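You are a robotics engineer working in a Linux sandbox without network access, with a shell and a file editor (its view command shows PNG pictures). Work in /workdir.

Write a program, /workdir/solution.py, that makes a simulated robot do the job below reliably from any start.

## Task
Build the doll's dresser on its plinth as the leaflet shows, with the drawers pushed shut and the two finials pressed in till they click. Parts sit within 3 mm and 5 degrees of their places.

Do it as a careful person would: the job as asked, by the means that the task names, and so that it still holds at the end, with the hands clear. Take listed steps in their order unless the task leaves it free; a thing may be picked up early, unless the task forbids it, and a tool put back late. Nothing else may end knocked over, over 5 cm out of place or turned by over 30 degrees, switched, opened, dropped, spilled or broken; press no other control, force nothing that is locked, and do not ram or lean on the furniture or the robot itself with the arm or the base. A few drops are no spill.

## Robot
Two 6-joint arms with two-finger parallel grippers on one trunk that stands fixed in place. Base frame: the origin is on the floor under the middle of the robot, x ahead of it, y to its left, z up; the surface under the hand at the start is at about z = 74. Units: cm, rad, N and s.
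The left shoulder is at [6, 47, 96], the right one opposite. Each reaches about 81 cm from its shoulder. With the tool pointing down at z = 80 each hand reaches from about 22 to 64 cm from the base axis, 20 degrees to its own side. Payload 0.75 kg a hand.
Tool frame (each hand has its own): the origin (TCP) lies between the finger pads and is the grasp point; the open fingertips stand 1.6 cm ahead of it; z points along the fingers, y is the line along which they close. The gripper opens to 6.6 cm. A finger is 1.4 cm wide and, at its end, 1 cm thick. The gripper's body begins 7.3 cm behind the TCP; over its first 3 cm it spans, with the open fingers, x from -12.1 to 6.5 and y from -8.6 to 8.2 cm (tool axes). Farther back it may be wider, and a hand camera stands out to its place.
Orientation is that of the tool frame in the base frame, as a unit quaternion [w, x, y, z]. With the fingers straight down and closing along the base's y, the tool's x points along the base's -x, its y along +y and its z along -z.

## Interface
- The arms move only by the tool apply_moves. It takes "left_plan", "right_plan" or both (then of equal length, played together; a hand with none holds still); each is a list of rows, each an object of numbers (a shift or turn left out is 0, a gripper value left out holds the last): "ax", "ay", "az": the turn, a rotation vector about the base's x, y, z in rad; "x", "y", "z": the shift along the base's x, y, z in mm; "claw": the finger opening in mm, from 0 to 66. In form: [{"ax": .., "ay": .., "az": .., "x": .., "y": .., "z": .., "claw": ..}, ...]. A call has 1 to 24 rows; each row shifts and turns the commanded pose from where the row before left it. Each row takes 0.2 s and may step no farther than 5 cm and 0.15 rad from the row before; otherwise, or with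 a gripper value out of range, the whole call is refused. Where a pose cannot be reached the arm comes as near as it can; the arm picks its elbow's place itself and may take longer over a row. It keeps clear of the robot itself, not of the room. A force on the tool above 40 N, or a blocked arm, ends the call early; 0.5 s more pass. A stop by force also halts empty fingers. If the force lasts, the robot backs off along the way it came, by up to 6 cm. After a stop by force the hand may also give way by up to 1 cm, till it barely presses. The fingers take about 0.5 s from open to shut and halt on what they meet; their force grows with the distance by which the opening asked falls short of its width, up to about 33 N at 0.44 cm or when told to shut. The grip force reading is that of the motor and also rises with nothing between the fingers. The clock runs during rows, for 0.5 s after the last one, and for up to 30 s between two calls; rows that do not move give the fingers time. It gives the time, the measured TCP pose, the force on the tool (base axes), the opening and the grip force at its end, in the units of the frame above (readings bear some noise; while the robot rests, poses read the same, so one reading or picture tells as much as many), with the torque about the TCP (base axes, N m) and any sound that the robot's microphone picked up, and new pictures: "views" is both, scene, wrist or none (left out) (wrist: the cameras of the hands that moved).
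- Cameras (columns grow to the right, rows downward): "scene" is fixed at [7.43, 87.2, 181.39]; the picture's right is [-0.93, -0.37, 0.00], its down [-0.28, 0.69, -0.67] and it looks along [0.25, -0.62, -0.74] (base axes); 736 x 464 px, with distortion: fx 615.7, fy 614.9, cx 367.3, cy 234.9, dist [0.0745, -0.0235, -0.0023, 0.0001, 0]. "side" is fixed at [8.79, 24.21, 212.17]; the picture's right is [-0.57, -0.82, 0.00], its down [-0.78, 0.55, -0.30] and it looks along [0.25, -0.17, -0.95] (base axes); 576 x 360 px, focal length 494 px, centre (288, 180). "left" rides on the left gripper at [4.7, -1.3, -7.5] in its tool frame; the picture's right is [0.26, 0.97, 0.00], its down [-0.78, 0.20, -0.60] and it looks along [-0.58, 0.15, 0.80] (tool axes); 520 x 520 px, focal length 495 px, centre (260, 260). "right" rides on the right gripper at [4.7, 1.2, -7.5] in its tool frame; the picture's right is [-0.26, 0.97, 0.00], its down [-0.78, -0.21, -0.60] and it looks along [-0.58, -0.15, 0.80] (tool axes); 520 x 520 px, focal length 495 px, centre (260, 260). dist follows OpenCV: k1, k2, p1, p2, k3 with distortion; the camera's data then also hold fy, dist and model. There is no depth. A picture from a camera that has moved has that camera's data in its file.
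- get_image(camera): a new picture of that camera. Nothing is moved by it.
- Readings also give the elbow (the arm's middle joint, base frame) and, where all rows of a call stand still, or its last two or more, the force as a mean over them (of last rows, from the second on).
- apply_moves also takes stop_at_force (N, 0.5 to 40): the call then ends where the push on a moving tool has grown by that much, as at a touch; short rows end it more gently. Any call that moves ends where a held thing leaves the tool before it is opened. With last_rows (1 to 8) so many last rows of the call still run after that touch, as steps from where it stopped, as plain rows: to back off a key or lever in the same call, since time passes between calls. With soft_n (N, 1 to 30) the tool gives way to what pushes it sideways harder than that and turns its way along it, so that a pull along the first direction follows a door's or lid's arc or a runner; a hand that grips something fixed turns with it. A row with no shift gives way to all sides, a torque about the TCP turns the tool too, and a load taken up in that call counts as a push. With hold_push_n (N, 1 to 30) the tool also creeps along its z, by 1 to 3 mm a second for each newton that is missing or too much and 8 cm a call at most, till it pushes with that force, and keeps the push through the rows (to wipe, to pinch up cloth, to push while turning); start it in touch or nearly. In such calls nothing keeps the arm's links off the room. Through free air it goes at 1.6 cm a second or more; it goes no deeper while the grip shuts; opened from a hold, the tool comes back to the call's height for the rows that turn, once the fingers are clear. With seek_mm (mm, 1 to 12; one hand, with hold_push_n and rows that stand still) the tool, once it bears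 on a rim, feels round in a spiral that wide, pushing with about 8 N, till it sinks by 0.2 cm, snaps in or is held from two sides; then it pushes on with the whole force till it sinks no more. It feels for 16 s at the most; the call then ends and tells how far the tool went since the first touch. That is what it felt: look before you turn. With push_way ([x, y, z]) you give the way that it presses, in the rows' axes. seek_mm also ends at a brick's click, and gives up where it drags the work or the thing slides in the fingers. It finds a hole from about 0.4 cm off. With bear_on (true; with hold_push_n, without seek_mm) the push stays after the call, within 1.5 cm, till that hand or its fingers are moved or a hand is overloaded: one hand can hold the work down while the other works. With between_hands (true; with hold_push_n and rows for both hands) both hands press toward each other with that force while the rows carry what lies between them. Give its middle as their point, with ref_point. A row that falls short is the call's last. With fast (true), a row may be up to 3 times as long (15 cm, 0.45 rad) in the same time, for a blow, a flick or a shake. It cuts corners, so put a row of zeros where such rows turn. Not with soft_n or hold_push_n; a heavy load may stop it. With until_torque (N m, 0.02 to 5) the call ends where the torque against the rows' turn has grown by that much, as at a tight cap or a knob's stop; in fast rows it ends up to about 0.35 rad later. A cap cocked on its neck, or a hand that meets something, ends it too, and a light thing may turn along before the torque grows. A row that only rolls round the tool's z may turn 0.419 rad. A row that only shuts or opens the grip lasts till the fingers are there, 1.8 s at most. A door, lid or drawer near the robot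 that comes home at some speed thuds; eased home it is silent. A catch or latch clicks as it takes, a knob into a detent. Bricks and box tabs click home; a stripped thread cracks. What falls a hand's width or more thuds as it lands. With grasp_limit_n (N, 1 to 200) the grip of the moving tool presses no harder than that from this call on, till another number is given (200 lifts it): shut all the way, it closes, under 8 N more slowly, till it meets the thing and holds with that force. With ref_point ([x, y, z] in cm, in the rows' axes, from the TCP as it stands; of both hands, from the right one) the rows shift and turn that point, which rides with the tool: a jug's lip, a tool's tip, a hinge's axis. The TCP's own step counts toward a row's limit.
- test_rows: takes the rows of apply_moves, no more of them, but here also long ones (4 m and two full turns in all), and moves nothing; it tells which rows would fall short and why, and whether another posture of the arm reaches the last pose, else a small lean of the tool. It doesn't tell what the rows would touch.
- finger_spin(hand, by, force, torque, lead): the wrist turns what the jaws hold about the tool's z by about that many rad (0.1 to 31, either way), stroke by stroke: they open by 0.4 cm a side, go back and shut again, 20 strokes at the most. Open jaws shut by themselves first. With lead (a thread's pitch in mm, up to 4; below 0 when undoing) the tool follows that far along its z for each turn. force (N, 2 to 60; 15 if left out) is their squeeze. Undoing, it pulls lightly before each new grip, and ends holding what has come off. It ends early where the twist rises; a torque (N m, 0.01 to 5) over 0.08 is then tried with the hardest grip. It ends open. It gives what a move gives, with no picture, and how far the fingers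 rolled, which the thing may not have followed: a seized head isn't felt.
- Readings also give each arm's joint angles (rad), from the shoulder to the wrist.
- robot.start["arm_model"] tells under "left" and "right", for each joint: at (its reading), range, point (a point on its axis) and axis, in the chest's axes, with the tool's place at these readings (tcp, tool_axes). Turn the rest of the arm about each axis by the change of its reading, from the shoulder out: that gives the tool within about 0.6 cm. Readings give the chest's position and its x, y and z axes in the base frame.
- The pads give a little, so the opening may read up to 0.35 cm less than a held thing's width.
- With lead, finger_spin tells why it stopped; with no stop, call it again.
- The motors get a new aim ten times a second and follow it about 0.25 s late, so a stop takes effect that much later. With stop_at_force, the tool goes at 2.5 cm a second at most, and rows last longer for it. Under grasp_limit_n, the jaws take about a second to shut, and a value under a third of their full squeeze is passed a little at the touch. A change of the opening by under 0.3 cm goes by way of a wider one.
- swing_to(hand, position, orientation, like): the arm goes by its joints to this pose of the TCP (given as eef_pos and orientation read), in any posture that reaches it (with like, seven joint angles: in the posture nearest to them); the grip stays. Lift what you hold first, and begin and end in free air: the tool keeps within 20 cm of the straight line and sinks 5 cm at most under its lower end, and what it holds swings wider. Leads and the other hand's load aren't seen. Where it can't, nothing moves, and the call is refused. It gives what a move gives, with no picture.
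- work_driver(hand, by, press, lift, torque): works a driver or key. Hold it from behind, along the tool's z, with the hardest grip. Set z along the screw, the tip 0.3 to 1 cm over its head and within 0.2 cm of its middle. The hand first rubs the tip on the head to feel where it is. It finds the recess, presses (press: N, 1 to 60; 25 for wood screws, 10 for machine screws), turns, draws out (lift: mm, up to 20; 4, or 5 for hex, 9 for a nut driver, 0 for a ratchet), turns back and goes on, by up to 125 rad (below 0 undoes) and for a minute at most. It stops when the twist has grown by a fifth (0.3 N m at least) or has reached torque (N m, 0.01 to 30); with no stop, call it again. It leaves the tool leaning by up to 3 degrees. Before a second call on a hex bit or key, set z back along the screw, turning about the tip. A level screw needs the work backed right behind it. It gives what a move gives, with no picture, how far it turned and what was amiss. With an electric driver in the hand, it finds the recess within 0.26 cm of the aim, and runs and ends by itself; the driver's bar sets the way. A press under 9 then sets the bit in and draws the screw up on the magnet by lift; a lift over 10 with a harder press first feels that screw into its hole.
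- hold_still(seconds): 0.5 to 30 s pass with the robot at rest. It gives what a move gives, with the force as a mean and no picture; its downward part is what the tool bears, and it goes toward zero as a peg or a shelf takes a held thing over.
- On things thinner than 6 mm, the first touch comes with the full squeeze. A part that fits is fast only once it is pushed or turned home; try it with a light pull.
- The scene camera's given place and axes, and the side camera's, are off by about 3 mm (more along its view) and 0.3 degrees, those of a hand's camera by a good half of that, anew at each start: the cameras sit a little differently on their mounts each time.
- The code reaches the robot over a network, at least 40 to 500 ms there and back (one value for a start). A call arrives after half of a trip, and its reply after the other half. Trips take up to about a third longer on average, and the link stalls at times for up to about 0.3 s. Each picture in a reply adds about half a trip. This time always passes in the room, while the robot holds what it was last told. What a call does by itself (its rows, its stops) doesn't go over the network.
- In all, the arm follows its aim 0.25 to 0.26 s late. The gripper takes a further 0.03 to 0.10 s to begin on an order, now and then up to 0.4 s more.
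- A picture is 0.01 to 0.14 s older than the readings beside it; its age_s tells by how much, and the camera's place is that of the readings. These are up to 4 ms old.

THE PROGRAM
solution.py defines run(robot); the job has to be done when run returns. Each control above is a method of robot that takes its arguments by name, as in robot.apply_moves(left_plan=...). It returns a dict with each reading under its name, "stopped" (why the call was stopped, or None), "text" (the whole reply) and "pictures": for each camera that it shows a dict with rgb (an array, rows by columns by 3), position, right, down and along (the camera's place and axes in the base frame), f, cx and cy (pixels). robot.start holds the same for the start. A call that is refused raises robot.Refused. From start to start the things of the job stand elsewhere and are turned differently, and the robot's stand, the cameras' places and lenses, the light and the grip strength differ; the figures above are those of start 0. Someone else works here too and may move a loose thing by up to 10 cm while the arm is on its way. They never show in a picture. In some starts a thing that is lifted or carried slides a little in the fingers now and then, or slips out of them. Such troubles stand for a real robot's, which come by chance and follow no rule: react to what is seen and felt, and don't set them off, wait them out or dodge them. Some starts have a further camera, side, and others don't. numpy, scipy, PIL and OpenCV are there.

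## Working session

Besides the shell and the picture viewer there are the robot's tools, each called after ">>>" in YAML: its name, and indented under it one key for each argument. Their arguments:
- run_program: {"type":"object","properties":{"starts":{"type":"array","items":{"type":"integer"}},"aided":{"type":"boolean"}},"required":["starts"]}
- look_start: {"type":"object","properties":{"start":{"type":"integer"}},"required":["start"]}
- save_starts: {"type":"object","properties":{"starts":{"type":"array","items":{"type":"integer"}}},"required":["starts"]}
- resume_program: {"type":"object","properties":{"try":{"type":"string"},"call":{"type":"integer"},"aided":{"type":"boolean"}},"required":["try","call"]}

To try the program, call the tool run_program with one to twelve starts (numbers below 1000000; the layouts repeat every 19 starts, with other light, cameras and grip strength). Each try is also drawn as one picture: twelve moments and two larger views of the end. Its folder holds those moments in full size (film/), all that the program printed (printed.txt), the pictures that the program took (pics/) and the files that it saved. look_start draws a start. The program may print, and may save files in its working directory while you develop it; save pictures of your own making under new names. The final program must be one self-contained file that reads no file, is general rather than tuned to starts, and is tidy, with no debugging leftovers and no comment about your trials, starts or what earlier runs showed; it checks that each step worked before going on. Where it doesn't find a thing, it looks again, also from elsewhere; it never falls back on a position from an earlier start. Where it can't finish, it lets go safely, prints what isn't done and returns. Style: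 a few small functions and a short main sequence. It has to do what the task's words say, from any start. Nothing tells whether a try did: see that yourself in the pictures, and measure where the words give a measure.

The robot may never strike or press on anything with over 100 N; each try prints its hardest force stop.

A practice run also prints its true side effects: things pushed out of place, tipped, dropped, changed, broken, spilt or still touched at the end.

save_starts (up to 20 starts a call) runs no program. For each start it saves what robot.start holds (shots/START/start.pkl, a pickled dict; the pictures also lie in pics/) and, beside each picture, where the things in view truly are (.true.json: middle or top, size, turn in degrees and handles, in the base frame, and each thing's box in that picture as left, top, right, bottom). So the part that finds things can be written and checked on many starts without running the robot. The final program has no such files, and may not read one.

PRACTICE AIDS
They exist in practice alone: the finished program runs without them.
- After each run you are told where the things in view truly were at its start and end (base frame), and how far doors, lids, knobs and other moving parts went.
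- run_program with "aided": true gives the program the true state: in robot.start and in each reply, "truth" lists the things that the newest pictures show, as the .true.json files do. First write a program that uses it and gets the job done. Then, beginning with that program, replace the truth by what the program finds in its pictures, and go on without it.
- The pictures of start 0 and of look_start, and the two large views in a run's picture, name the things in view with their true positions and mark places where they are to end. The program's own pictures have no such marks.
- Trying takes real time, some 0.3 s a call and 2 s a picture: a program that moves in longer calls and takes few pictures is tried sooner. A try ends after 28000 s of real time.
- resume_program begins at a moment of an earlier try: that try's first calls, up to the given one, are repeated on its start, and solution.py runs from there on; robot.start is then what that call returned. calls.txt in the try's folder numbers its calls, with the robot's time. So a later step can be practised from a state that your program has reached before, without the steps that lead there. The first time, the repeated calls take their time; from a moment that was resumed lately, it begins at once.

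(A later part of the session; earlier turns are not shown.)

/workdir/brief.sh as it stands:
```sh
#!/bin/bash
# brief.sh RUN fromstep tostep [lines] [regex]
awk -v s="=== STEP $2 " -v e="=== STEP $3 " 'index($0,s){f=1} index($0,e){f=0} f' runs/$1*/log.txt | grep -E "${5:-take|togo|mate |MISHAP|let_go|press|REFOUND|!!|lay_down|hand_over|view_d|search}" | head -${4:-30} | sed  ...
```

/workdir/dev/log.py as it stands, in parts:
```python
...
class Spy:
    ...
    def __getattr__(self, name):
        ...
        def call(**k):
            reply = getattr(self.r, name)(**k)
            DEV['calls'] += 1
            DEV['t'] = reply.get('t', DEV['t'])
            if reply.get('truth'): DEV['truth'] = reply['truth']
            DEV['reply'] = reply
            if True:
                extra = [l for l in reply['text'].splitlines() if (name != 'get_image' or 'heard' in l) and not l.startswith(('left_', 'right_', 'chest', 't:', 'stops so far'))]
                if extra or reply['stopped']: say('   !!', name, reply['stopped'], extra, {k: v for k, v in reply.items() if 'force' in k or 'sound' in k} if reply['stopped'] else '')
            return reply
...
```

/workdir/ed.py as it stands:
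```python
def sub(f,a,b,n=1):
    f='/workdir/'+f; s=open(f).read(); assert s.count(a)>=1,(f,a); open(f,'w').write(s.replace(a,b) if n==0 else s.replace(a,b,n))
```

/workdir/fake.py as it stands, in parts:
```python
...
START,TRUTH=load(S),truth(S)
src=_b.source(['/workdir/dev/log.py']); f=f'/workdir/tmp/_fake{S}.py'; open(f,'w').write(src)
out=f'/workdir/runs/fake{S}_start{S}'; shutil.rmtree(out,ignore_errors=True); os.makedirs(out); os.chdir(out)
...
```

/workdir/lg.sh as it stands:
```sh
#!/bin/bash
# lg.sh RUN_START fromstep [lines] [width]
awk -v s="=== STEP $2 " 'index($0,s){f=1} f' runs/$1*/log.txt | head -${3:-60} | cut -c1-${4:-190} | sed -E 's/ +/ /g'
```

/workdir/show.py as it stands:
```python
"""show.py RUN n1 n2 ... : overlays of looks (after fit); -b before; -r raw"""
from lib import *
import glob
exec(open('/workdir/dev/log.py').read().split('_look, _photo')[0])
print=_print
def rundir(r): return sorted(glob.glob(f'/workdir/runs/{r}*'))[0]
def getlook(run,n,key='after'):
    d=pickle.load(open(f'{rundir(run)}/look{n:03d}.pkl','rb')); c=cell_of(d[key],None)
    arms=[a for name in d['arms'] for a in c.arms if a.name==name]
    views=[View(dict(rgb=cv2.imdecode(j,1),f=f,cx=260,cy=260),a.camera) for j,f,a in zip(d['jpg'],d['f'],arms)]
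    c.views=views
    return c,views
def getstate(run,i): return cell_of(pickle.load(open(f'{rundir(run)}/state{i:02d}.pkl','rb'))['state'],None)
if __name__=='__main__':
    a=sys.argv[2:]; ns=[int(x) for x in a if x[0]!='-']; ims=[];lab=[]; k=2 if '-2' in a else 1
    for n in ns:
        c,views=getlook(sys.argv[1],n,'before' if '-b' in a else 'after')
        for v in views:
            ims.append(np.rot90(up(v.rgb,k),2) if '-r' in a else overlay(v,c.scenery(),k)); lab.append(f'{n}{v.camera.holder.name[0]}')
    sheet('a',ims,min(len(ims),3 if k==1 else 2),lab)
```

```bash
cd /workdir && sed -i "s/runs\/\$1\*\/log.txt | grep -E/runs\/\$1*\/log.txt | grep -v 'joints allow' | grep -E/" brief.sh && sed -i "s/runs\/\$1\*\/log.txt | head/runs\/\$1*\/log.txt | grep -v 'joints allow' | head/" lg.sh && python3 - <<'E'
from ed import sub
sub('dev/log.py',"'stops so far'))]","'stops so far')) and 'joints allow' not in l]")
E
awk '/^\[48[4-9] |^\[49[0-4] /' runs/019_start38/log.txt | grep -v "joints allow" | grep -E "move|look" | cut -c1-150; for s in 39 40 41 42 43 45 53 55 56; do echo "== $s"; W=128 ./brief.sh 019_start$s 12 13 14 "togo|MISHAP|let_go|press "; done
```

```text
[484 1239s]        l move +9.2 -0.4 +0.2 miss -1.2 -0.6 -0.6|+0.1 +0.1 -0.1 F [-5.9, 6.8, 4.8] open 0.49/24.3 
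[486 1239s]  look83 l -0.5 -0.3 +0.0|-0.0 -0.1 -0.0 r -0.2 +0.1 -0.4|-0.0 -0.0 +0.0 all 514/625
[487 1243s]        l move +4.5 +0.8 +0.6 miss -0.7 -1.1 -0.2|-0.0 +0.0 -0.2 F [-5.6, 7.8, 4.5] open 0.49/23.5 
[489 1243s]  look84 l -0.8 +0.4 -1.5|+0.1 +0.0 +0.1 r -1.1 +0.2 -1.1|-0.1 +0.0 +0.1 all 464/636
[491 1254s]        l move -12.0 +0.7 +0.1 miss -0.3 -0.5 -0.9|+0.1 +0.1 -0.0 F [5.8, -7.6, -6.6] open 1.62/0.0 
[492 1256s]        l move -23.0 +1.4 +0.2 miss +0.2 -0.0 -0.4|+0.1 -0.1 +0.1 F [5.4, -7.7, -7.0] open 1.62/0.2 
[494 1256s]  look85 l +0.6 -0.5 +1.6|-0.0 -0.2 +0.0 r +0.9 -0.1 +1.0|+0.1 -0.1 -0.2 all 526/842 MISSED plate shelf 17/185
== 39
451 ps 48/80 togo 3.29 off -33.0 +0.1 +1.1|+0.8 -1.1 -0.0 T +0.0 -1.1 +0.4 yaw 0 tilt 1
451 MISHAP in fit_in the ps has shifted in the fingers
454 ps 37/40 togo 3.12 off -26.4 -0.5 +20.9|+0.1 -1.3 -5.3 T -5.6 -0.5 +0.6 yaw 0 tilt 1
458 ps 91/162 togo 4.53 off -40.6 -0.4 +0.4|+0.9 +0.2 +5.0 T -0.4 -0.6 +0.1 yaw 5 tilt 2
464 ps 81/130 togo 1.90 off -19.1 +0.7 +1.9|-0.1 -0.0 +0.3 T +0.1 -0.7 -0.4 yaw 0 tilt 1
468 ps 103/122 togo 0.97 off -8.2 -0.5 +1.6|+0.2 +0.4 -0.4 T +0.2 -0.5 -0.1 yaw 0 tilt 1
471 ps 113/114 togo 0.47 off -3.9 +0.0 +1.2|+0.4 -0.4 +0.1 T +0.9 -0.0 +0.3 yaw 0 tilt 1
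471 let_go 
476 ps 163/198 togo 0.61 off -6.5 -0.7 -0.0|+0.2 +2.3 +0.2 T +1.5 +0.7 -0.5 yaw 0 tilt 5
476 press ps 0.0
480 ps 146/171 togo 0.64 off -6.8 -0.9 -0.0|+0.0 +3.7 +0.0 T +1.8 +0.9 -0.5 yaw 0 tilt 5
486 ps 155/159 togo 0.08 off -1.0 -0.4 -0.5|-0.1 -0.3 -0.2 T +1.0 +0.4 +0.0 yaw 0 tilt 0
== 40
476 ps 118/176 togo 3.51 off -35.6 +0.5 +2.7|+0.3 -1.0 -0.0 T +0.6 -0.5 -0.2 yaw 0 tilt 0
481 ps 121/170 togo 1.98 off -20.2 -1.1 +1.0|-0.1 -0.1 -0.0 T +0.2 -0.9 -0.5 yaw 0 tilt 1
486 ps 124/144 togo 0.88 off -8.0 -0.7 +1.3|-0.3 +0.5 -0.1 T +1.0 -0.3 +0.2 yaw 0 tilt 1
489 ps 112/131 togo 0.60 off -4.9 +0.0 +1.1|+0.3 -0.6 +0.2 T +0.9 -0.0 -0.6 yaw 0 tilt 1
489 let_go 
494 ps 123/201 togo 0.61 off -6.3 -0.6 +0.3|+0.1 +1.7 +0.2 T +1.3 -0.4 -0.8 yaw 0 tilt 6
499 ps 156/190 togo 0.53 off -5.8 -0.5 -0.2|-0.1 +2.0 -0.1 T +0.8 -0.5 -0.3 yaw 0 tilt 6
499 press ps 0.0
503 ps 153/172 togo 0.52 off -5.6 -0.2 -0.4|-0.0 +3.0 +0.1 T +0.6 -0.8 -0.1 yaw 0 tilt 6
509 ps 192/198 togo 0.04 off -0.6 -0.0 -0.5|+0.0 -0.5 +0.1 T +0.6 +0.0 -0.0 yaw 0 tilt 0
== 41
510 ps 85/119 togo 3.41 off -34.3 +0.6 -0.6|+0.4 -0.8 +0.1 T -0.7 -0.6 +0.1 yaw 0 tilt 0
517 ps 93/104 togo 1.80 off -18.1 +0.5 +0.5|+0.2 +0.1 -0.1 T -0.9 -0.5 -0.0 yaw 0 tilt 1
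521 ps 106/106 togo 0.84 off -7.1 -0.2 +1.5|-0.6 +0.1 -1.1 T -1.9 -0.8 +0.0 yaw 0 tilt 1
522 let_go 
527 ps 127/155 togo 0.81 off -7.7 -0.6 +0.4|-0.1 +1.6 +0.6 T +0.7 +0.6 -0.9 yaw 1 tilt 6
527 press ps 0.0
531 ps 166/167 togo 0.89 off -8.2 -0.7 +0.1|-0.1 +2.9 +1.0 T +1.2 +0.7 -0.6 yaw 1 tilt 6
537 ps 140/146 togo 0.07 off -0.8 +0.1 -0.5|-0.1 -0.5 -0.0 T +0.8 -0.1 -0.0 yaw 0 tilt 0
== 42
445 ps 13/63 togo 3.45 off -34.1 +1.1 +7.8|+0.8 -1.9 -0.9 T +0.1 -0.1 -9.3 yaw 0 tilt 1
445 MISHAP in fit_in the ps has shifted in the fingers
448 ps 37/47 togo 2.77 off -26.2 -3.8 +27.5|+1.2 -1.7 +1.6 T -6.8 +3.8 -8.0 yaw 0 tilt 1
452 ps 61/158 togo 3.68 off -35.3 -2.5 -0.9|+0.9 +0.1 +1.9 T -7.7 +7.5 -7.6 yaw -1 tilt 3
452 MISHAP in fit_in the ps is not to be seen in the left hand
455 ps 29/30 togo 3.70 off -36.4 -0.2 -2.4|+0.7 +0.4 +0.5 T -7.6 +5.2 -8.1 yaw -2 tilt 3
459 ps 48/191 togo 3.84 off -36.0 -1.2 -2.2|+0.6 +0.6 +2.6 T -8.0 +6.2 -5.3 yaw -2 tilt 3
459 MISHAP in fit_in the ps is not to be seen in the left hand
462 ps 33/34 togo 3.65 off -36.1 +1.1 -0.3|+0.2 +0.6 +0.2 T -7.9 +4.9 -6.2 yaw -2 tilt 2
466 ps 46/186 togo 3.77 off -35.5 -1.3 -2.4|+0.5 +0.6 +2.5 T -8.5 +7.3 -5.1 yaw -2 tilt 2
466 MISHAP in fit_in the ps is not to be seen in the left hand
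469 ps 34/34 togo 3.54 off -35.1 -0.4 -0.8|-0.1 +0.4 +0.2 T -8.9 +4.4 -5.7 yaw -2 tilt 2
475 let_go 
== 43
491 ps 114/176 togo 3.42 off -34.5 +2.7 +2.3|+0.1 -0.9 -0.0 T +0.5 +0.3 +0.2 yaw 0 tilt 0
496 ps 102/152 togo 1.92 off -19.3 -0.7 +0.7|+0.2 -0.1 +0.1 T +0.3 -0.3 -0.2 yaw 0 tilt 0
500 ps 115/141 togo 0.86 off -7.9 -0.5 +1.0|-0.5 +0.2 -0.1 T +0.9 +0.5 -0.5 yaw 0 tilt 1
503 ps 112/138 togo 0.53 off -4.6 -0.8 +0.5|+0.3 -0.0 +0.2 T +0.6 +0.8 -0.0 yaw 0 tilt 0
503 let_go 
508 ps 178/212 togo 0.50 off -5.3 -0.4 -0.3|-0.2 -0.2 -0.2 T +1.3 +0.4 -0.2 yaw 0 tilt 0
508 press ps 0.0
512 ps 240/257 togo 0.47 off -4.9 -0.5 -0.5|-0.1 -0.3 -0.3 T +0.9 +0.5 +0.0 yaw 0 tilt 0
518 ps 225/231 togo 0.04 off -0.5 -0.6 -0.5|+0.0 -0.4 -0.2 T +0.5 +0.6 +0.0 yaw 0 tilt 0
684 ps 210/219 togo 0.22 off -2.6 -0.4 -0.6|-0.1 -0.6 -0.1 T +0.6 +0.4 +0.1 yaw 0 tilt 0
684 press ps 0.0
688 ps 176/198 togo 0.17 off -2.1 -0.1 -0.9|-0.1 -1.0 -0.0 T +0.1 +0.1 +0.4 yaw 0 tilt 0
694 ps 171/192 togo 0.00 off -0.3 -0.2 -0.7|-0.1 -0.8 +0.1 T +0.3 +0.2 +0.2 yaw 0 tilt 0
698 ps 192/201 togo 0.02 off -0.6 -0.3 -0.6|-0.1 -0.8 -0.1 T +0.6 +0.3 +0.1 yaw 0 tilt 0
== 45
491 ps 125/170 togo 3.69 off -37.1 -1.3 +1.0|-0.2 -0.7 -0.2 T +0.1 -0.7 -0.5 yaw 0 tilt 0
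496 ps 106/162 togo 2.01 off -20.1 -0.8 +1.8|+0.0 -0.4 -0.2 T +0.1 -0.2 -0.3 yaw 0 tilt 0
500 ps 112/143 togo 0.91 off -8.2 -0.2 +1.0|+0.0 +0.0 +0.2 T +1.2 +0.2 -0.5 yaw 0 tilt 1
503 ps 117/139 togo 0.47 off -3.9 -1.3 +2.1|-0.1 -0.7 -0.3 T +0.9 +0.3 -0.6 yaw 0 tilt 1
503 let_go 
508 ps 179/216 togo 0.61 off -6.5 -1.2 +0.3|+0.1 +2.0 -0.2 T +0.5 +0.2 -0.8 yaw 0 tilt 6
508 press ps 0.0
512 ps 118/223 togo 0.86 off -8.7 -3.2 +1.3|+0.0 +4.7 -0.5 T +2.7 +2.2 -1.8 yaw 0 tilt 6
519 ps 243/257 togo 0.06 off -0.8 -0.5 -0.5|-0.1 -0.3 -0.3 T +0.8 +0.5 +0.0 yaw 0 tilt 0
== 53
539 ps 93/195 togo 3.51 off -35.2 +0.1 -2.0|+0.2 -0.0 -0.2 T +3.2 -0.1 -0.5 yaw 2 tilt 1
546 ps 106/170 togo 1.89 off -16.9 +0.3 +0.9|-0.1 +0.1 +2.3 T -0.1 -0.3 -0.4 yaw 2 tilt 1
554 ps 130/162 togo 0.90 off -8.2 -0.4 +0.8|-0.1 +0.3 +0.0 T +1.2 -0.6 -0.3 yaw 0 tilt 1
557 ps 132/156 togo 0.50 off -4.0 -0.2 +1.0|+0.0 +0.0 +0.3 T +1.0 -0.8 -0.5 yaw 0 tilt 1
557 let_go 
562 ps 198/235 togo 0.54 off -5.4 -0.4 -0.4|-0.2 -0.9 -0.4 T +0.4 -0.6 -0.1 yaw 0 tilt 0
562 press ps 0.0
566 ps 283/315 togo 0.51 off -5.2 -0.6 -0.5|-0.1 -0.6 -0.6 T +0.2 -0.4 -0.0 yaw 0 tilt 0
572 ps 252/259 togo 0.04 off -0.6 -0.6 -0.5|-0.1 -0.2 -0.2 T +0.6 -0.4 -0.0 yaw 0 tilt 0
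== 55
493 ps 22/110 togo 3.65 off -36.6 -1.0 +9.6|-0.0 -2.3 -0.2 T +2.6 +3.0 -11.1 yaw 0 tilt 0
493 MISHAP in fit_in the ps is not to be seen in the left hand
495 ps 23/108 togo 3.76 off -36.7 -0.6 +10.1|+0.2 -2.5 -1.4 T +3.7 +2.6 -11.6 yaw 0 tilt 0
499 ps 74/214 togo 4.10 off -40.6 -3.9 +10.7|+0.4 -2.1 +0.6 T +6.6 +5.9 -12.2 yaw 0 tilt 0
506 let_go 
522 ps 74/166 togo 2.94 off -29.1 +5.3 -5.1|+1.2 +0.2 -0.8 T +0.1 +5.7 -0.4 yaw -1 tilt 2
522 MISHAP in fit_in the ps has shifted in the fingers
526 ps 38/38 togo 2.61 off -25.4 +9.9 +16.0|+1.0 +0.0 +0.8 T -2.6 +0.1 +0.5 yaw -1 tilt 1
530 ps 98/138 togo 3.82 off -36.8 +1.1 -0.4|+0.1 -0.3 -1.5 T -1.2 -1.1 -0.1 yaw -2 tilt 1
536 ps 106/120 togo 1.95 off -19.4 -0.2 +0.7|+0.2 +0.2 -0.1 T -1.6 -0.8 -0.2 yaw 0 tilt 1
540 ps 119/121 togo 0.89 off -8.1 -1.1 +0.8|-0.1 -0.1 -0.5 T -0.9 -0.9 -0.3 yaw 0 tilt 1
543 ps 116/118 togo 0.57 off -4.8 +0.1 -0.7|-0.3 +0.1 +0.3 T -0.2 -2.1 +1.2 yaw 0 tilt 2
543 let_go 
548 ps 182/306 togo 1.63 off -15.9 +0.4 -2.0|+0.0 -3.9 -0.7 T -1.1 -2.4 +0.5 yaw -1 tilt 9
== 56
593 ps 85/121 togo 3.45 off -34.4 +1.5 -1.4|+0.7 -0.9 +0.5 T -0.6 -0.5 -0.1 yaw 0 tilt 0
598 ps 78/100 togo 1.87 off -18.8 -0.1 +1.5|-0.1 -0.2 +0.0 T -1.2 -0.9 +0.0 yaw 0 tilt 1
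603 ps 108/113 togo 0.98 off -9.0 -1.9 +1.3|-0.2 -0.2 -0.3 T +0.0 -1.1 +0.2 yaw 0 tilt 1
606 ps 104/106 togo 0.74 off -6.4 -0.9 +0.4|-0.2 +0.0 -0.5 T +1.4 -1.1 +0.1 yaw 0 tilt 1
606 let_go 
611 ps 5/165 togo 0.69 off -7.2 +2.5 +0.1|-1.6 +0.2 -0.1 T -41.8 -1.5 -11.6 yaw -16 tilt 32
616 ps 14/225 togo 0.69 off -7.7 +1.6 +0.2|-1.2 +0.1 -0.1 T -129.3 +77.4 -58.7 yaw 235 tilt 120
616 MISHAP in seat the ps is not in its joints
649 MISHAP in hand_over the ps is not to be seen in the right hand
669 ps 80/109 togo 3.60 off -35.8 -0.3 -0.7|+0.7 +0.2 -0.9 T -0.2 -0.7 -0.8 yaw -1 tilt 1
676 ps 87/104 togo 2.00 off -20.2 -0.7 +1.7|-0.1 -0.2 -0.0 T +0.2 -0.3 -0.2 yaw 0 tilt 0
681 ps 77/99 togo 1.12 off -10.4 +0.8 -1.3|-0.3 -0.1 -0.4 T +2.4 -1.8 +1.8 yaw 0 tilt 0
684 ps 86/102 togo 1.46 off -15.0 +1.6 -0.4|-0.2 -0.2 +0.0 T -0.0 -0.6 -0.1 yaw 0 tilt 0
689 ps 88/99 togo 0.77 off -7.8 +0.6 -0.1|-0.1 +0.0 -0.3 T -0.2 +0.4 -0.4 yaw 0 tilt 1
```

```bash
cd /workdir && cat tmp/ml.py | head -30; for x in 42:445 55:493 39:451; do grep "^\[${x#*:} .* look" runs/019_start${x%:*}/log.txt | cut -c1-160; done
```

```text
"""ml.py [-r|-2|-b] run:look[l|r] ..."""
import sys,re; sys.path.insert(0,'/workdir')
from show import *
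ims=[];lab=[]; k=2 if '-2' in sys.argv else 1
for a in [x for x in sys.argv[1:] if x[0]!='-']:
    run,n=a.split(':'); which=n.lstrip('0123456789'); n=int(n.rstrip('lr'))
    c,views=getlook(run,n,'before' if '-b' in sys.argv or '-s' in sys.argv else 'after')
    if '-s' in sys.argv: c.study(views)
    for v in views:
        if which and v.camera.holder.name[0]!=which: continue
        ims.append(np.rot90(up(v.rgb,k),2) if '-r' in sys.argv else overlay(v,c.scenery(),k)); lab.append(f'{run[-2:]}:{n}{v.camera.holder.name[0]}')
sheet('a',ims,min(len(ims),3 if k==1 else 2),lab)
[445 1132s]  look78 l +2.1 +0.4 +9.2|-0.1 -1.7 +0.4 r -0.2 +0.0 +0.5|+0.2 -0.1 +0.1 all 315/449 MISSED plate shelf 13/63
[493 1130s]  look88 l -1.3 -1.8 +10.4|-0.6 -1.5 -0.0 r +0.2 +0.3 +0.1|+0.1 -0.0 +0.0 all 349/573 MISSED plate shelf 22/110
[451 1133s]  look79 l +0.9 +0.6 +0.7|+0.3 -0.3 -0.0 r -0.4 -0.5 -0.5|-0.1 -0.2 +0.1 all 426/529
```

```bash
cd /workdir && wc -l src/*.py && cat src/a_math.py src/b_shapes.py src/c_things.py
```

```text
   65 src/a_math.py
  205 src/b_shapes.py
   95 src/c_things.py
  194 src/d_arm.py
  244 src/e_vision.py
  218 src/f_cell.py
  184 src/g_room.py
  225 src/h_plan.py
  329 src/i_skills.py
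  184 src/j_main.py
 1943 total
"""Builds the doll's dresser. Units: cm, rad, N. Poses are 4 x 4 matrices in the kit's frame:
origin on the mat under the plinth, x towards the dresser's back, y to the left, z up."""
import collections
import contextlib
import functools
import itertools
import re

import cv2
import numpy as np
from scipy.linalg import block_diag
from scipy.sparse.csgraph import dijkstra
from scipy.spatial.transform import Rotation

inv, norm = np.linalg.inv, np.linalg.norm
X, Y, Z = np.eye(3)
dice = np.random.default_rng(0)


class Mishap(Exception):
    """A step went otherwise than planned; it is begun again from what the cameras show."""


# ---------------------------------------------------------------- poses

def pose(at=(0, 0, 0), axes=np.eye(3)):
    T = np.zeros(np.broadcast_shapes(np.shape(at)[:-1], np.shape(axes)[:-2]) + (4, 4))
    T[..., :3, :3], T[..., :3, 3], T[..., 3, 3] = axes, at, 1
    return T


def shift(x=0, y=0, z=0):
    return pose((x, y, z))


def rotation(axis, angle):
    cross, angle = np.cross(np.eye(3), axis), np.asarray(angle)[..., None, None]
    return np.eye(3) + np.sin(angle) * cross + (1 - np.cos(angle)) * (cross @ cross)


def turn(axis, degrees):
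    return pose(axes=rotation(axis, np.radians(degrees)))


def moved(T, step):
    """T shifted by step[:3] and turned about its own origin by the rotation vector step[3:]."""
    return pose(T[:3, 3] + step[:3], Rotation.from_rotvec(step[3:]).as_matrix() @ T[:3, :3])


def step_to(A, B):
    """The step for which moved(A, step) is B."""
    return np.r_[B[:3, 3] - A[:3, 3], Rotation.from_matrix(B[:3, :3] @ A[:3, :3].T).as_rotvec()]


def place(T, points):
    return np.asarray(points) @ np.swapaxes(T[..., :3, :3], -1, -2) + (T[:, None, :3, 3] if T.ndim > 2 else T[:3, 3])


def unit(v):
    return v / np.maximum(norm(v, axis=-1, keepdims=True), 1e-9)


def spread(*sigmas):
    return np.diag(np.square(sigmas, dtype=float))



# ---------------------------------------------------------------- shapes

WOOD, WHITE, BROWN, GREEN, TEAL, RED, BLUE, GOLD, BLACK, PALE = np.array([
    (240, 205, 155), (250, 245, 230), (115, 75, 52), (72, 112, 80), (85, 150, 140),
    (175, 56, 48), (66, 100, 180), (235, 180, 30), (40, 38, 40), (215, 205, 200)], float)
POSTS = (-6.2, 0, 6.2)


def rectangle(x, y, half_x, half_y):
    return [(x + a * half_x, y + b * half_y) for a, b in ((-1, -1), (1, -1), (1, 1), (-1, 1))]


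def circle(x, y, radius):
    return [(x + radius * np.cos(a), y + radius * np.sin(a)) for a in np.arange(12) * np.pi / 6]


def bevelled(corners):
    """An outline in which each corner given as (x, y, bevel) is cut off."""
    xy = np.array([c[:2] for c in corners], float)
    outline = []
    for corner, here, before, after in zip(corners, xy, np.roll(xy, 1, 0), np.roll(xy, -1, 0)):
        outline += [here + corner[2] * unit(p - here) for p in (before, after)] if len(corner) > 2 else [here]
    return outline


def ring(outline, z):
    return np.c_[np.array(outline, float), np.full(len(outline), z)]


def band(low, high, colour):
    """The faces between two rings. A face is (its rings, its colour)."""
    return [([np.array([low[i - 1], low[i], high[i], high[i - 1]])], colour) for i in range(len(low))]


def board(corners, z0, z1, colour=WOOD, top=None, bottom=None, holes=()):
    """The faces of an outline raised from z0 to z1. A hole is (outline, upper bevel, lower bevel)."""
    outline = bevelled(corners)
    faces = band(ring(outline, z0), ring(outline, z1), colour)
    upper, lower = [ring(outline, z1)], [ring(outline, z0)[::-1]]
    for hole, above, below in holes:
        hole = np.array(hole)[::-1]
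        rings = [ring(hole + wider * np.sign(hole - hole.mean(0)), z)
                 for wider, z in ((below, z0), (0, z0 + below), (0, z1 - above), (above, z1))]
        for low, high, shade in zip(rings, rings[1:], (.8, .55, .8)):
            faces += band(low, high, colour * shade) if high[0, 2] > low[0, 2] else []
        upper.append(rings[-1])
        lower.append(rings[0][::-1])
    return faces + [(upper, colour if top is None else top), (lower, colour if bottom is None else bottom)]


def turned_on_lathe(profile, colour):
    rings = [ring(circle(0, 0, radius), z) for z, radius in profile]
    faces = [face for low, high in zip(rings, rings[1:]) for face in band(low, high, colour)]
    return faces + [([rings[0][::-1]], colour), ([rings[-1]], colour)]


def placed_faces(T, faces):
    return [([place(T, r) for r in rings], colour) for rings, colour in faces]


def box_faces(box, colour, top=None):
    x0, x1, y0, y1, z0, z1 = box
    return board([(x0, y0), (x1, y0), (x1, y1), (x0, y1)], z0, z1, colour, top)


def centred(x, y, half_x, half_y, z0, z1):
    return x - half_x, x + half_x, y - half_y, y + half_y, z0, z1


def skin(box, spacing):
    """Points all over the surface of a box (x0, x1, y0, y1, z0, z1)."""
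    low, high = np.reshape(box, (3, 2)).T
    steps = [np.linspace(a, b, int(np.ceil((b - a) / spacing)) + 1) for a, b in zip(low, high)]
    points = np.array(list(itertools.product(*steps)))
    return points[(np.isclose(points, low) | np.isclose(points, high)).any(1)]


class Shape:
    """Flat coloured faces for the cameras, and boxes for the planner.
    On a round shape, the faces of one colour form one patch with no edges in it."""

    def __init__(self, faces, boxes=(), is_round=False):
        self.rings = [rings for rings, _ in faces]
        self.colours = np.array([colour for _, colour in faces])
        self.patches = (self.colours == self.colours[:, None]).all(2).argmax(1) if is_round else np.arange(len(faces))
        self.normals = unit(np.array([np.cross(r[0], np.roll(r[0], -1, 0)).sum(0) for r in self.rings]))
        self.anchors = np.array([r[0][0] for r in self.rings])
        self.starts = np.vstack([r for rings in self.rings for r in rings])
        self.ends = np.vstack([np.roll(r, -1, 0) for rings in self.rings for r in rings])
        self.face_of = np.concatenate([np.full(len(r), i) for i, rings in enumerate(self.rings) for r in rings])
        self.low, self.high = self.starts.min(0), self.starts.max(0)
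        self.boxes = np.reshape(boxes, (-1, 3, 2)).astype(float)

    def points(self):
        return np.vstack([skin(box, 1) for box in self.boxes])


def block_shape(colour, *boxes):
    return Shape([face for box in boxes for face in box_faces(box, colour)], boxes)


def notch(at, mouth, half=.33):
    return [(mouth, at + half, .15), (0, at + half), (0, at - half), (mouth, at - half, .15)]


def upright_shape(depth, height, foot, head, notches):
    """A side: half its depth and height, the spans of its two tenons, the heights of its notches."""
    tip = height + .9
    corners = [(-depth, -height), (foot[0], -height), (foot[0], -tip, .15), (foot[1], -tip, .15),
               (foot[1], -height), (depth, -height), (depth, height), (head[1], height), (head[1], tip, .15),
               (head[0], tip, .15), (head[0], height), (-depth, height)]
    corners += [corner for at in notches for corner in notch(at, -depth, .345)]
    boxes = [centred(0, 0, depth, .3, -height, height), (*foot, -.3, .3, -tip, 0), (*head, -.3, .3, 0, tip)]
    return Shape(placed_faces(turn(X, 90), board(corners, -.3, .3)), boxes)


def shelf_shape(depth, notches):
    corners = [(-depth, -7.1), (depth, -7.1)] + [c for at in notches for c in notch(at, depth)[::-1]]
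    return Shape(board(corners + [(depth, 7.1), (-depth, 7.1)], -.3, .3), [centred(0, 0, depth, 7.1, -.3, .3)])


def slab_shape(depth, length, height, top, holes):
    return Shape(board(rectangle(0, 0, depth, length), -height, height, top=top, holes=holes),
                 [centred(0, 0, depth, length, -height, height)])


def drawer_shape(colour):
    front, floor = centred(-1.4, 0, .2, 2.75, -1.53, 1.53), centred(.7, 0, 1.9, 2.45, -1.53, -1.23)
    outline = [(-1.2, -2.75), (2.9, -2.75, .2), (2.9, 2.75, .2), (-1.2, 2.75)]
    walls = board(outline + [(-1.2, 2.45), (2.6, 2.45), (2.6, -2.45), (-1.2, -2.45)], -1.53, 1.53)
    knob = turned_on_lathe([(-2.85, .45), (-2.8, .56), (-2.68, .64), (-2.3, .64), (-2.18, .5), (-2.18, .3), (-1.6, .3)], WOOD)
    boxes = [front, floor, (2.6, 2.9, -2.75, 2.75, -1.53, 1.53), centred(-2.25, 0, .65, .65, -.65, .65)]
    boxes += [centred(.85, y, 2.05, .15, -1.53, 1.53) for y in (-2.6, 2.6)]
    return Shape(box_faces(front, colour) + walls + box_faces(floor, .7 * WOOD) + placed_faces(turn(Y, 90), knob),
                 boxes)


def panel_shape():
    corners = [(*corner, .15) for corner in rectangle(0, 0, 8.5, 5.5)]
    return Shape(placed_faces(turn(Y, 90), board(corners, -.25, .25, top=TEAL, bottom=TEAL)),
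                 [centred(0, 0, .25, 5.5, -8.5, 8.5)])


def finial_shape():
    egg = [(.55 + np.sin(angle), .72 * np.cos(angle)) for angle in np.radians(range(-72, 73, 24))]
    head = turned_on_lathe([(-.7, .72), (-.45, .72), *egg, (1.6, .2)], GOLD)
    return Shape(head + turned_on_lathe([(-1.6, .26), (-.7, .26)], BROWN),
                 [centred(0, 0, .6, .6, -.7, 1.5), centred(0, 0, .26, .26, -1.6, 0)], is_round=True)


def mat_shape():
    """The mat with the tray and the holders that are fixed to it."""
    mat = (-21, 9, -34, 34, -1.8, 0)
    holders = [centred(0, 0, 3.73, 7.92, 0, .78), centred(6.8, 25.5, .87, 6.13, 0, 2.18)]
    holders += [centred(-16.5, y, 1.95, .95, 0, 1.1) for y in (12.5, 17.2, 21.9)]
    holders += [centred(-16.6, y, 1.35, .95, 0, 1.1) for y in (27, 31.5)]
    holders += [centred(x, -30.8, .95, .95, 0, 1.1) for x in (.5, 6)]
    holders += [centred(x, y + side, depth, .4, 0, .8) for side in (-3.2, 3.2) for x, y, depth in (
        (-17.5, -18.2, 1.2), (-11, -18.2, 1.85), (-3.5, -18.2, 2.25), (5.2, -18.2, 2.9), (.9, 21.5, 1.2))]
    return Shape(box_faces(mat, .7 * WOOD, GREEN) + [f for box in holders for f in box_faces(box, BROWN)],
                 [mat] + holders)


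def finger_ring(z):
    """The corners of a finger's section at z in the tool's frame; y counts from where it touches a held thing."""
    x0, x1, y0, y1 = [np.interp(z, (-7.3, -4.8, -3.6, 1.64), column) for column in (
        (-2.3, -3, -2.05, -.16), (1.9, 2.6, 1.82, .835), (.55, .55, .52, 0), (2.9, 2.9, 2.68, .207))]
    return ring([(x0, y0), (x1, y0), (x1, y1), (x0, y1)], z)


def finger_shape(side, *heights):
    rings = [(finger_ring(z) * (1, side, 1))[::side] for z in heights]
    faces = [face for low, high in zip(rings, rings[1:]) for face in band(low, high, BLACK)]
    return Shape(faces + [([rings[-1]], BLACK)])


GROOVE = rectangle(2.235, 0, .28, 5.53)
SHAPES = {
    "mat": mat_shape(),
    "plinth": slab_shape(2.9, 7.1, .7, WOOD, [(rectangle(-.5, y, 1.32, .32), .11, 0) for y in POSTS]
                         + [(GROOVE, .11, 0)]),
    "cupboard side": upright_shape(2.25, 3.5, (-1.45, 1.15), (-1.75, -.35), [.025]),
    "drawer shelf": shelf_shape(2.25, POSTS),
    "worktop": slab_shape(2.9, 7.3, .5, WHITE, [(rectangle(-1.4, y, .72, .32), 0, .11) for y in POSTS]
                          + [(rectangle(.8, y, .72, .32), .11, 0) for y in POSTS[::2]] + [(GROOVE, .11, 0)]),
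    "back panel": panel_shape(),
    "red drawer": drawer_shape(RED),
    "blue drawer": drawer_shape(BLUE),
    "rack side": upright_shape(1.2, 4, (-.7, .7), (-.5, .5), [1.55, -1.25]),
    "plate shelf": shelf_shape(1.2, POSTS[::2]),
    "cornice": slab_shape(1.85, 7.3, .5, WHITE, [(rectangle(0, y, .52, .32), 0, .11) for y in POSTS[::2]]
                          + [(circle(0, y, .32), 0, 0) for y in (-4, 4)]),
    "finial": finial_shape(),
    "table": block_shape(PALE, (-24, 40, -55, 55, -8, -1.8)),
    "leaflet": block_shape(PALE, (0, 30, -37, 17, 0, 40)),
    "platform": block_shape(BLACK, (-30, 19, -65, 65, 60, 83.5)),
    "hand": block_shape(BLACK, (-3.1, 3, -7.8, 7.8, -9.8, -7.3), (-11.7, 2, -3, 3, -13.5, -9.1),
                        (-3.5, 3.5, -3.5, 3.5, -23, -13), (4.5, 6.1, -2.2, 2.2, -9, -7.7)),
    **{("fingertip", side): finger_shape(side, -1.5, 1.64) for side in (-1, 1)},
    **{("finger", side): finger_shape(side, -7.3, -4.8, -3.6, -1.5) for side in (-1, 1)},
}


# ---------------------------------------------------------------- things and steps

IN_PLACE = spread(.07, .07, .05, .015, .015, .012)
WOBBLY = spread(.09, .22, .05, .035, .02, .015)
IN_HOLDER = spread(.12, .12, .03, .02, .015, .02)
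ON_MAT = spread(.5, .5, .04, .015, .015, .12)
LET_GO = spread(.2, .2, .2, .04, .04, .04)
GRIPPED = spread(.2, .06, .2, .02, .06, .02)
ASKEW = spread(.6, .3, .6, .15, .15, .15)


class Thing:
    """Its pose is in the kit's frame or, while an arm holds it, in that tool's.
    Before each look it is believed to be at home, with the covariance doubt."""

    def __init__(self, name, at, doubt=None, holder=None):
        self.name, self.goal, self.width, self.redness, self.clicked = name, None, None, 0, False
        self.edges_in_view = self.edges_found = 0
        self.expect(at, doubt, holder)

    def expect(self, at, doubt, holder=None):
        self.pose, self.home, self.doubt, self.holder = at, at, doubt, holder

    @property
    def shape(self):
        return SHAPES[self.name]

    @property
    def where(self):
        return self.holder.where @ self.pose if self.holder else self.pose

    @property
    def enough_edges(self):
        return min(20, 2.7 * norm(self.shape.high - self.shape.low))

    @property
    def seen(self):
        return self.edges_found > max(.6 * self.enough_edges, .45 * self.edges_in_view)

    @property
    def clearly_seen(self):
        return self.edges_found > max(self.enough_edges, .62 * self.edges_in_view)

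    @property
    def missed(self):
        return self.edges_in_view > 1.5 * self.enough_edges and self.edges_found < .35 * self.edges_in_view

    @property
    def merit(self):
        return 3 * self.edges_found - self.edges_in_view

    def fits_better_than(self, other):
        shares = [thing.edges_found / (thing.edges_in_view + 4) for thing in (self, other)]
        return self.merit > other.merit + self.enough_edges / 2 and shares[0] > shares[1]

    def overlaps(self, other):
        points = place(inv(other.where) @ self.where, self.shape.points)
        return ((points > other.shape.low - .1) & (points < other.shape.high + .1)).all(1).mean() > .3

    def twists(self):
        return np.kron(np.eye(2), self.holder.where[:3, :3] if self.holder else np.eye(3))

    def from_home(self):
        return step_to(self.home, self.pose)

    def nudge(self, step):
        self.pose = moved(self.pose, step)


HOLDERS = [("plinth", 0, 0, .7), ("drawer shelf", -3.5, -18.2, 1.1), ("worktop", 5.2, -18.2, 1.3),
           ("back panel", 6.8, 25.5, 8.5), ("cornice", -11, -18.2, 1.3),
           *[("cupboard side", -16.35, y, 4.6) for y in (12.5, 17.2, 21.9)],
           *[("rack side", -16.6, y, 5.1) for y in (27, 31.5)],
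           *[("plate shelf", x, y, 1.1) for x, y in ((-17.5, -18.2), (.9, 21.5))],
           *[("finial", x, -30.8, 1.8) for x in (.5, 6)]]
DRAWERS = ["red drawer", "blue drawer"]
KIT = collections.Counter([name for name, *_ in HOLDERS] + 2 * DRAWERS)

# A part goes in along `way` and meets its mates at each gate, a distance before its goal.
# One that is slid in is aimed `high`, since it would tip its mates by bearing down on them, and is
# let go `short` of the goal. A fingertip can push it home at `spot` on the part, with about `force`.
Step = collections.namedtuple("Step", "name goal way mates gates spot force short high", defaults=(1.5, 0, 0))
STEPS = [
    *[Step("cupboard side", shift(-.35, y, 4.9), -Z, "plinth", [.9], (.8, 0, 3.5)) for y in POSTS],
    Step("drawer shelf", shift(-.35, 0, 4.92), X, "cupboard side", [4.5, 2.25], (-2.25, 1.6, 0), 0, 1.45, .12),
    Step("worktop", shift(0, 0, 8.9), -Z, "cupboard side", [.9], (-.4, 0, .5)),
    Step("back panel", shift(2.235, 0, 8.9), -Z, "worktop", [9, 4.8, .95], (0, 0, 8.5)),
    *[Step(name, shift(-.95, y, z), X, "cupboard side", [4.55], (-2.85, 0, 0), 0, 1.8, .08)
      for name, z in (("red drawer", 2.93), ("blue drawer", 6.75)) for y in (-3.1, 3.1)],
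    *[Step("rack side", shift(.8, y, 13.4), -Z, "worktop", [.9], (0, 0, 4.9)) for y in POSTS[::2]],
    *[Step("plate shelf", shift(.8, 0, z), X, "rack side", [2.4, 1.2], (-1.2, 0, 0), 0, .65, .1) for z in (12.15, 14.95)],
    Step("cornice", shift(.8, 0, 17.9), -Z, "rack side", [.9], (0, 0, .5)),
    *[Step("finial", shift(.8, y, 19.1), -Z, "cornice", [.9], (0, 0, 1.6), 4) for y in (-4, 4)],
]
```

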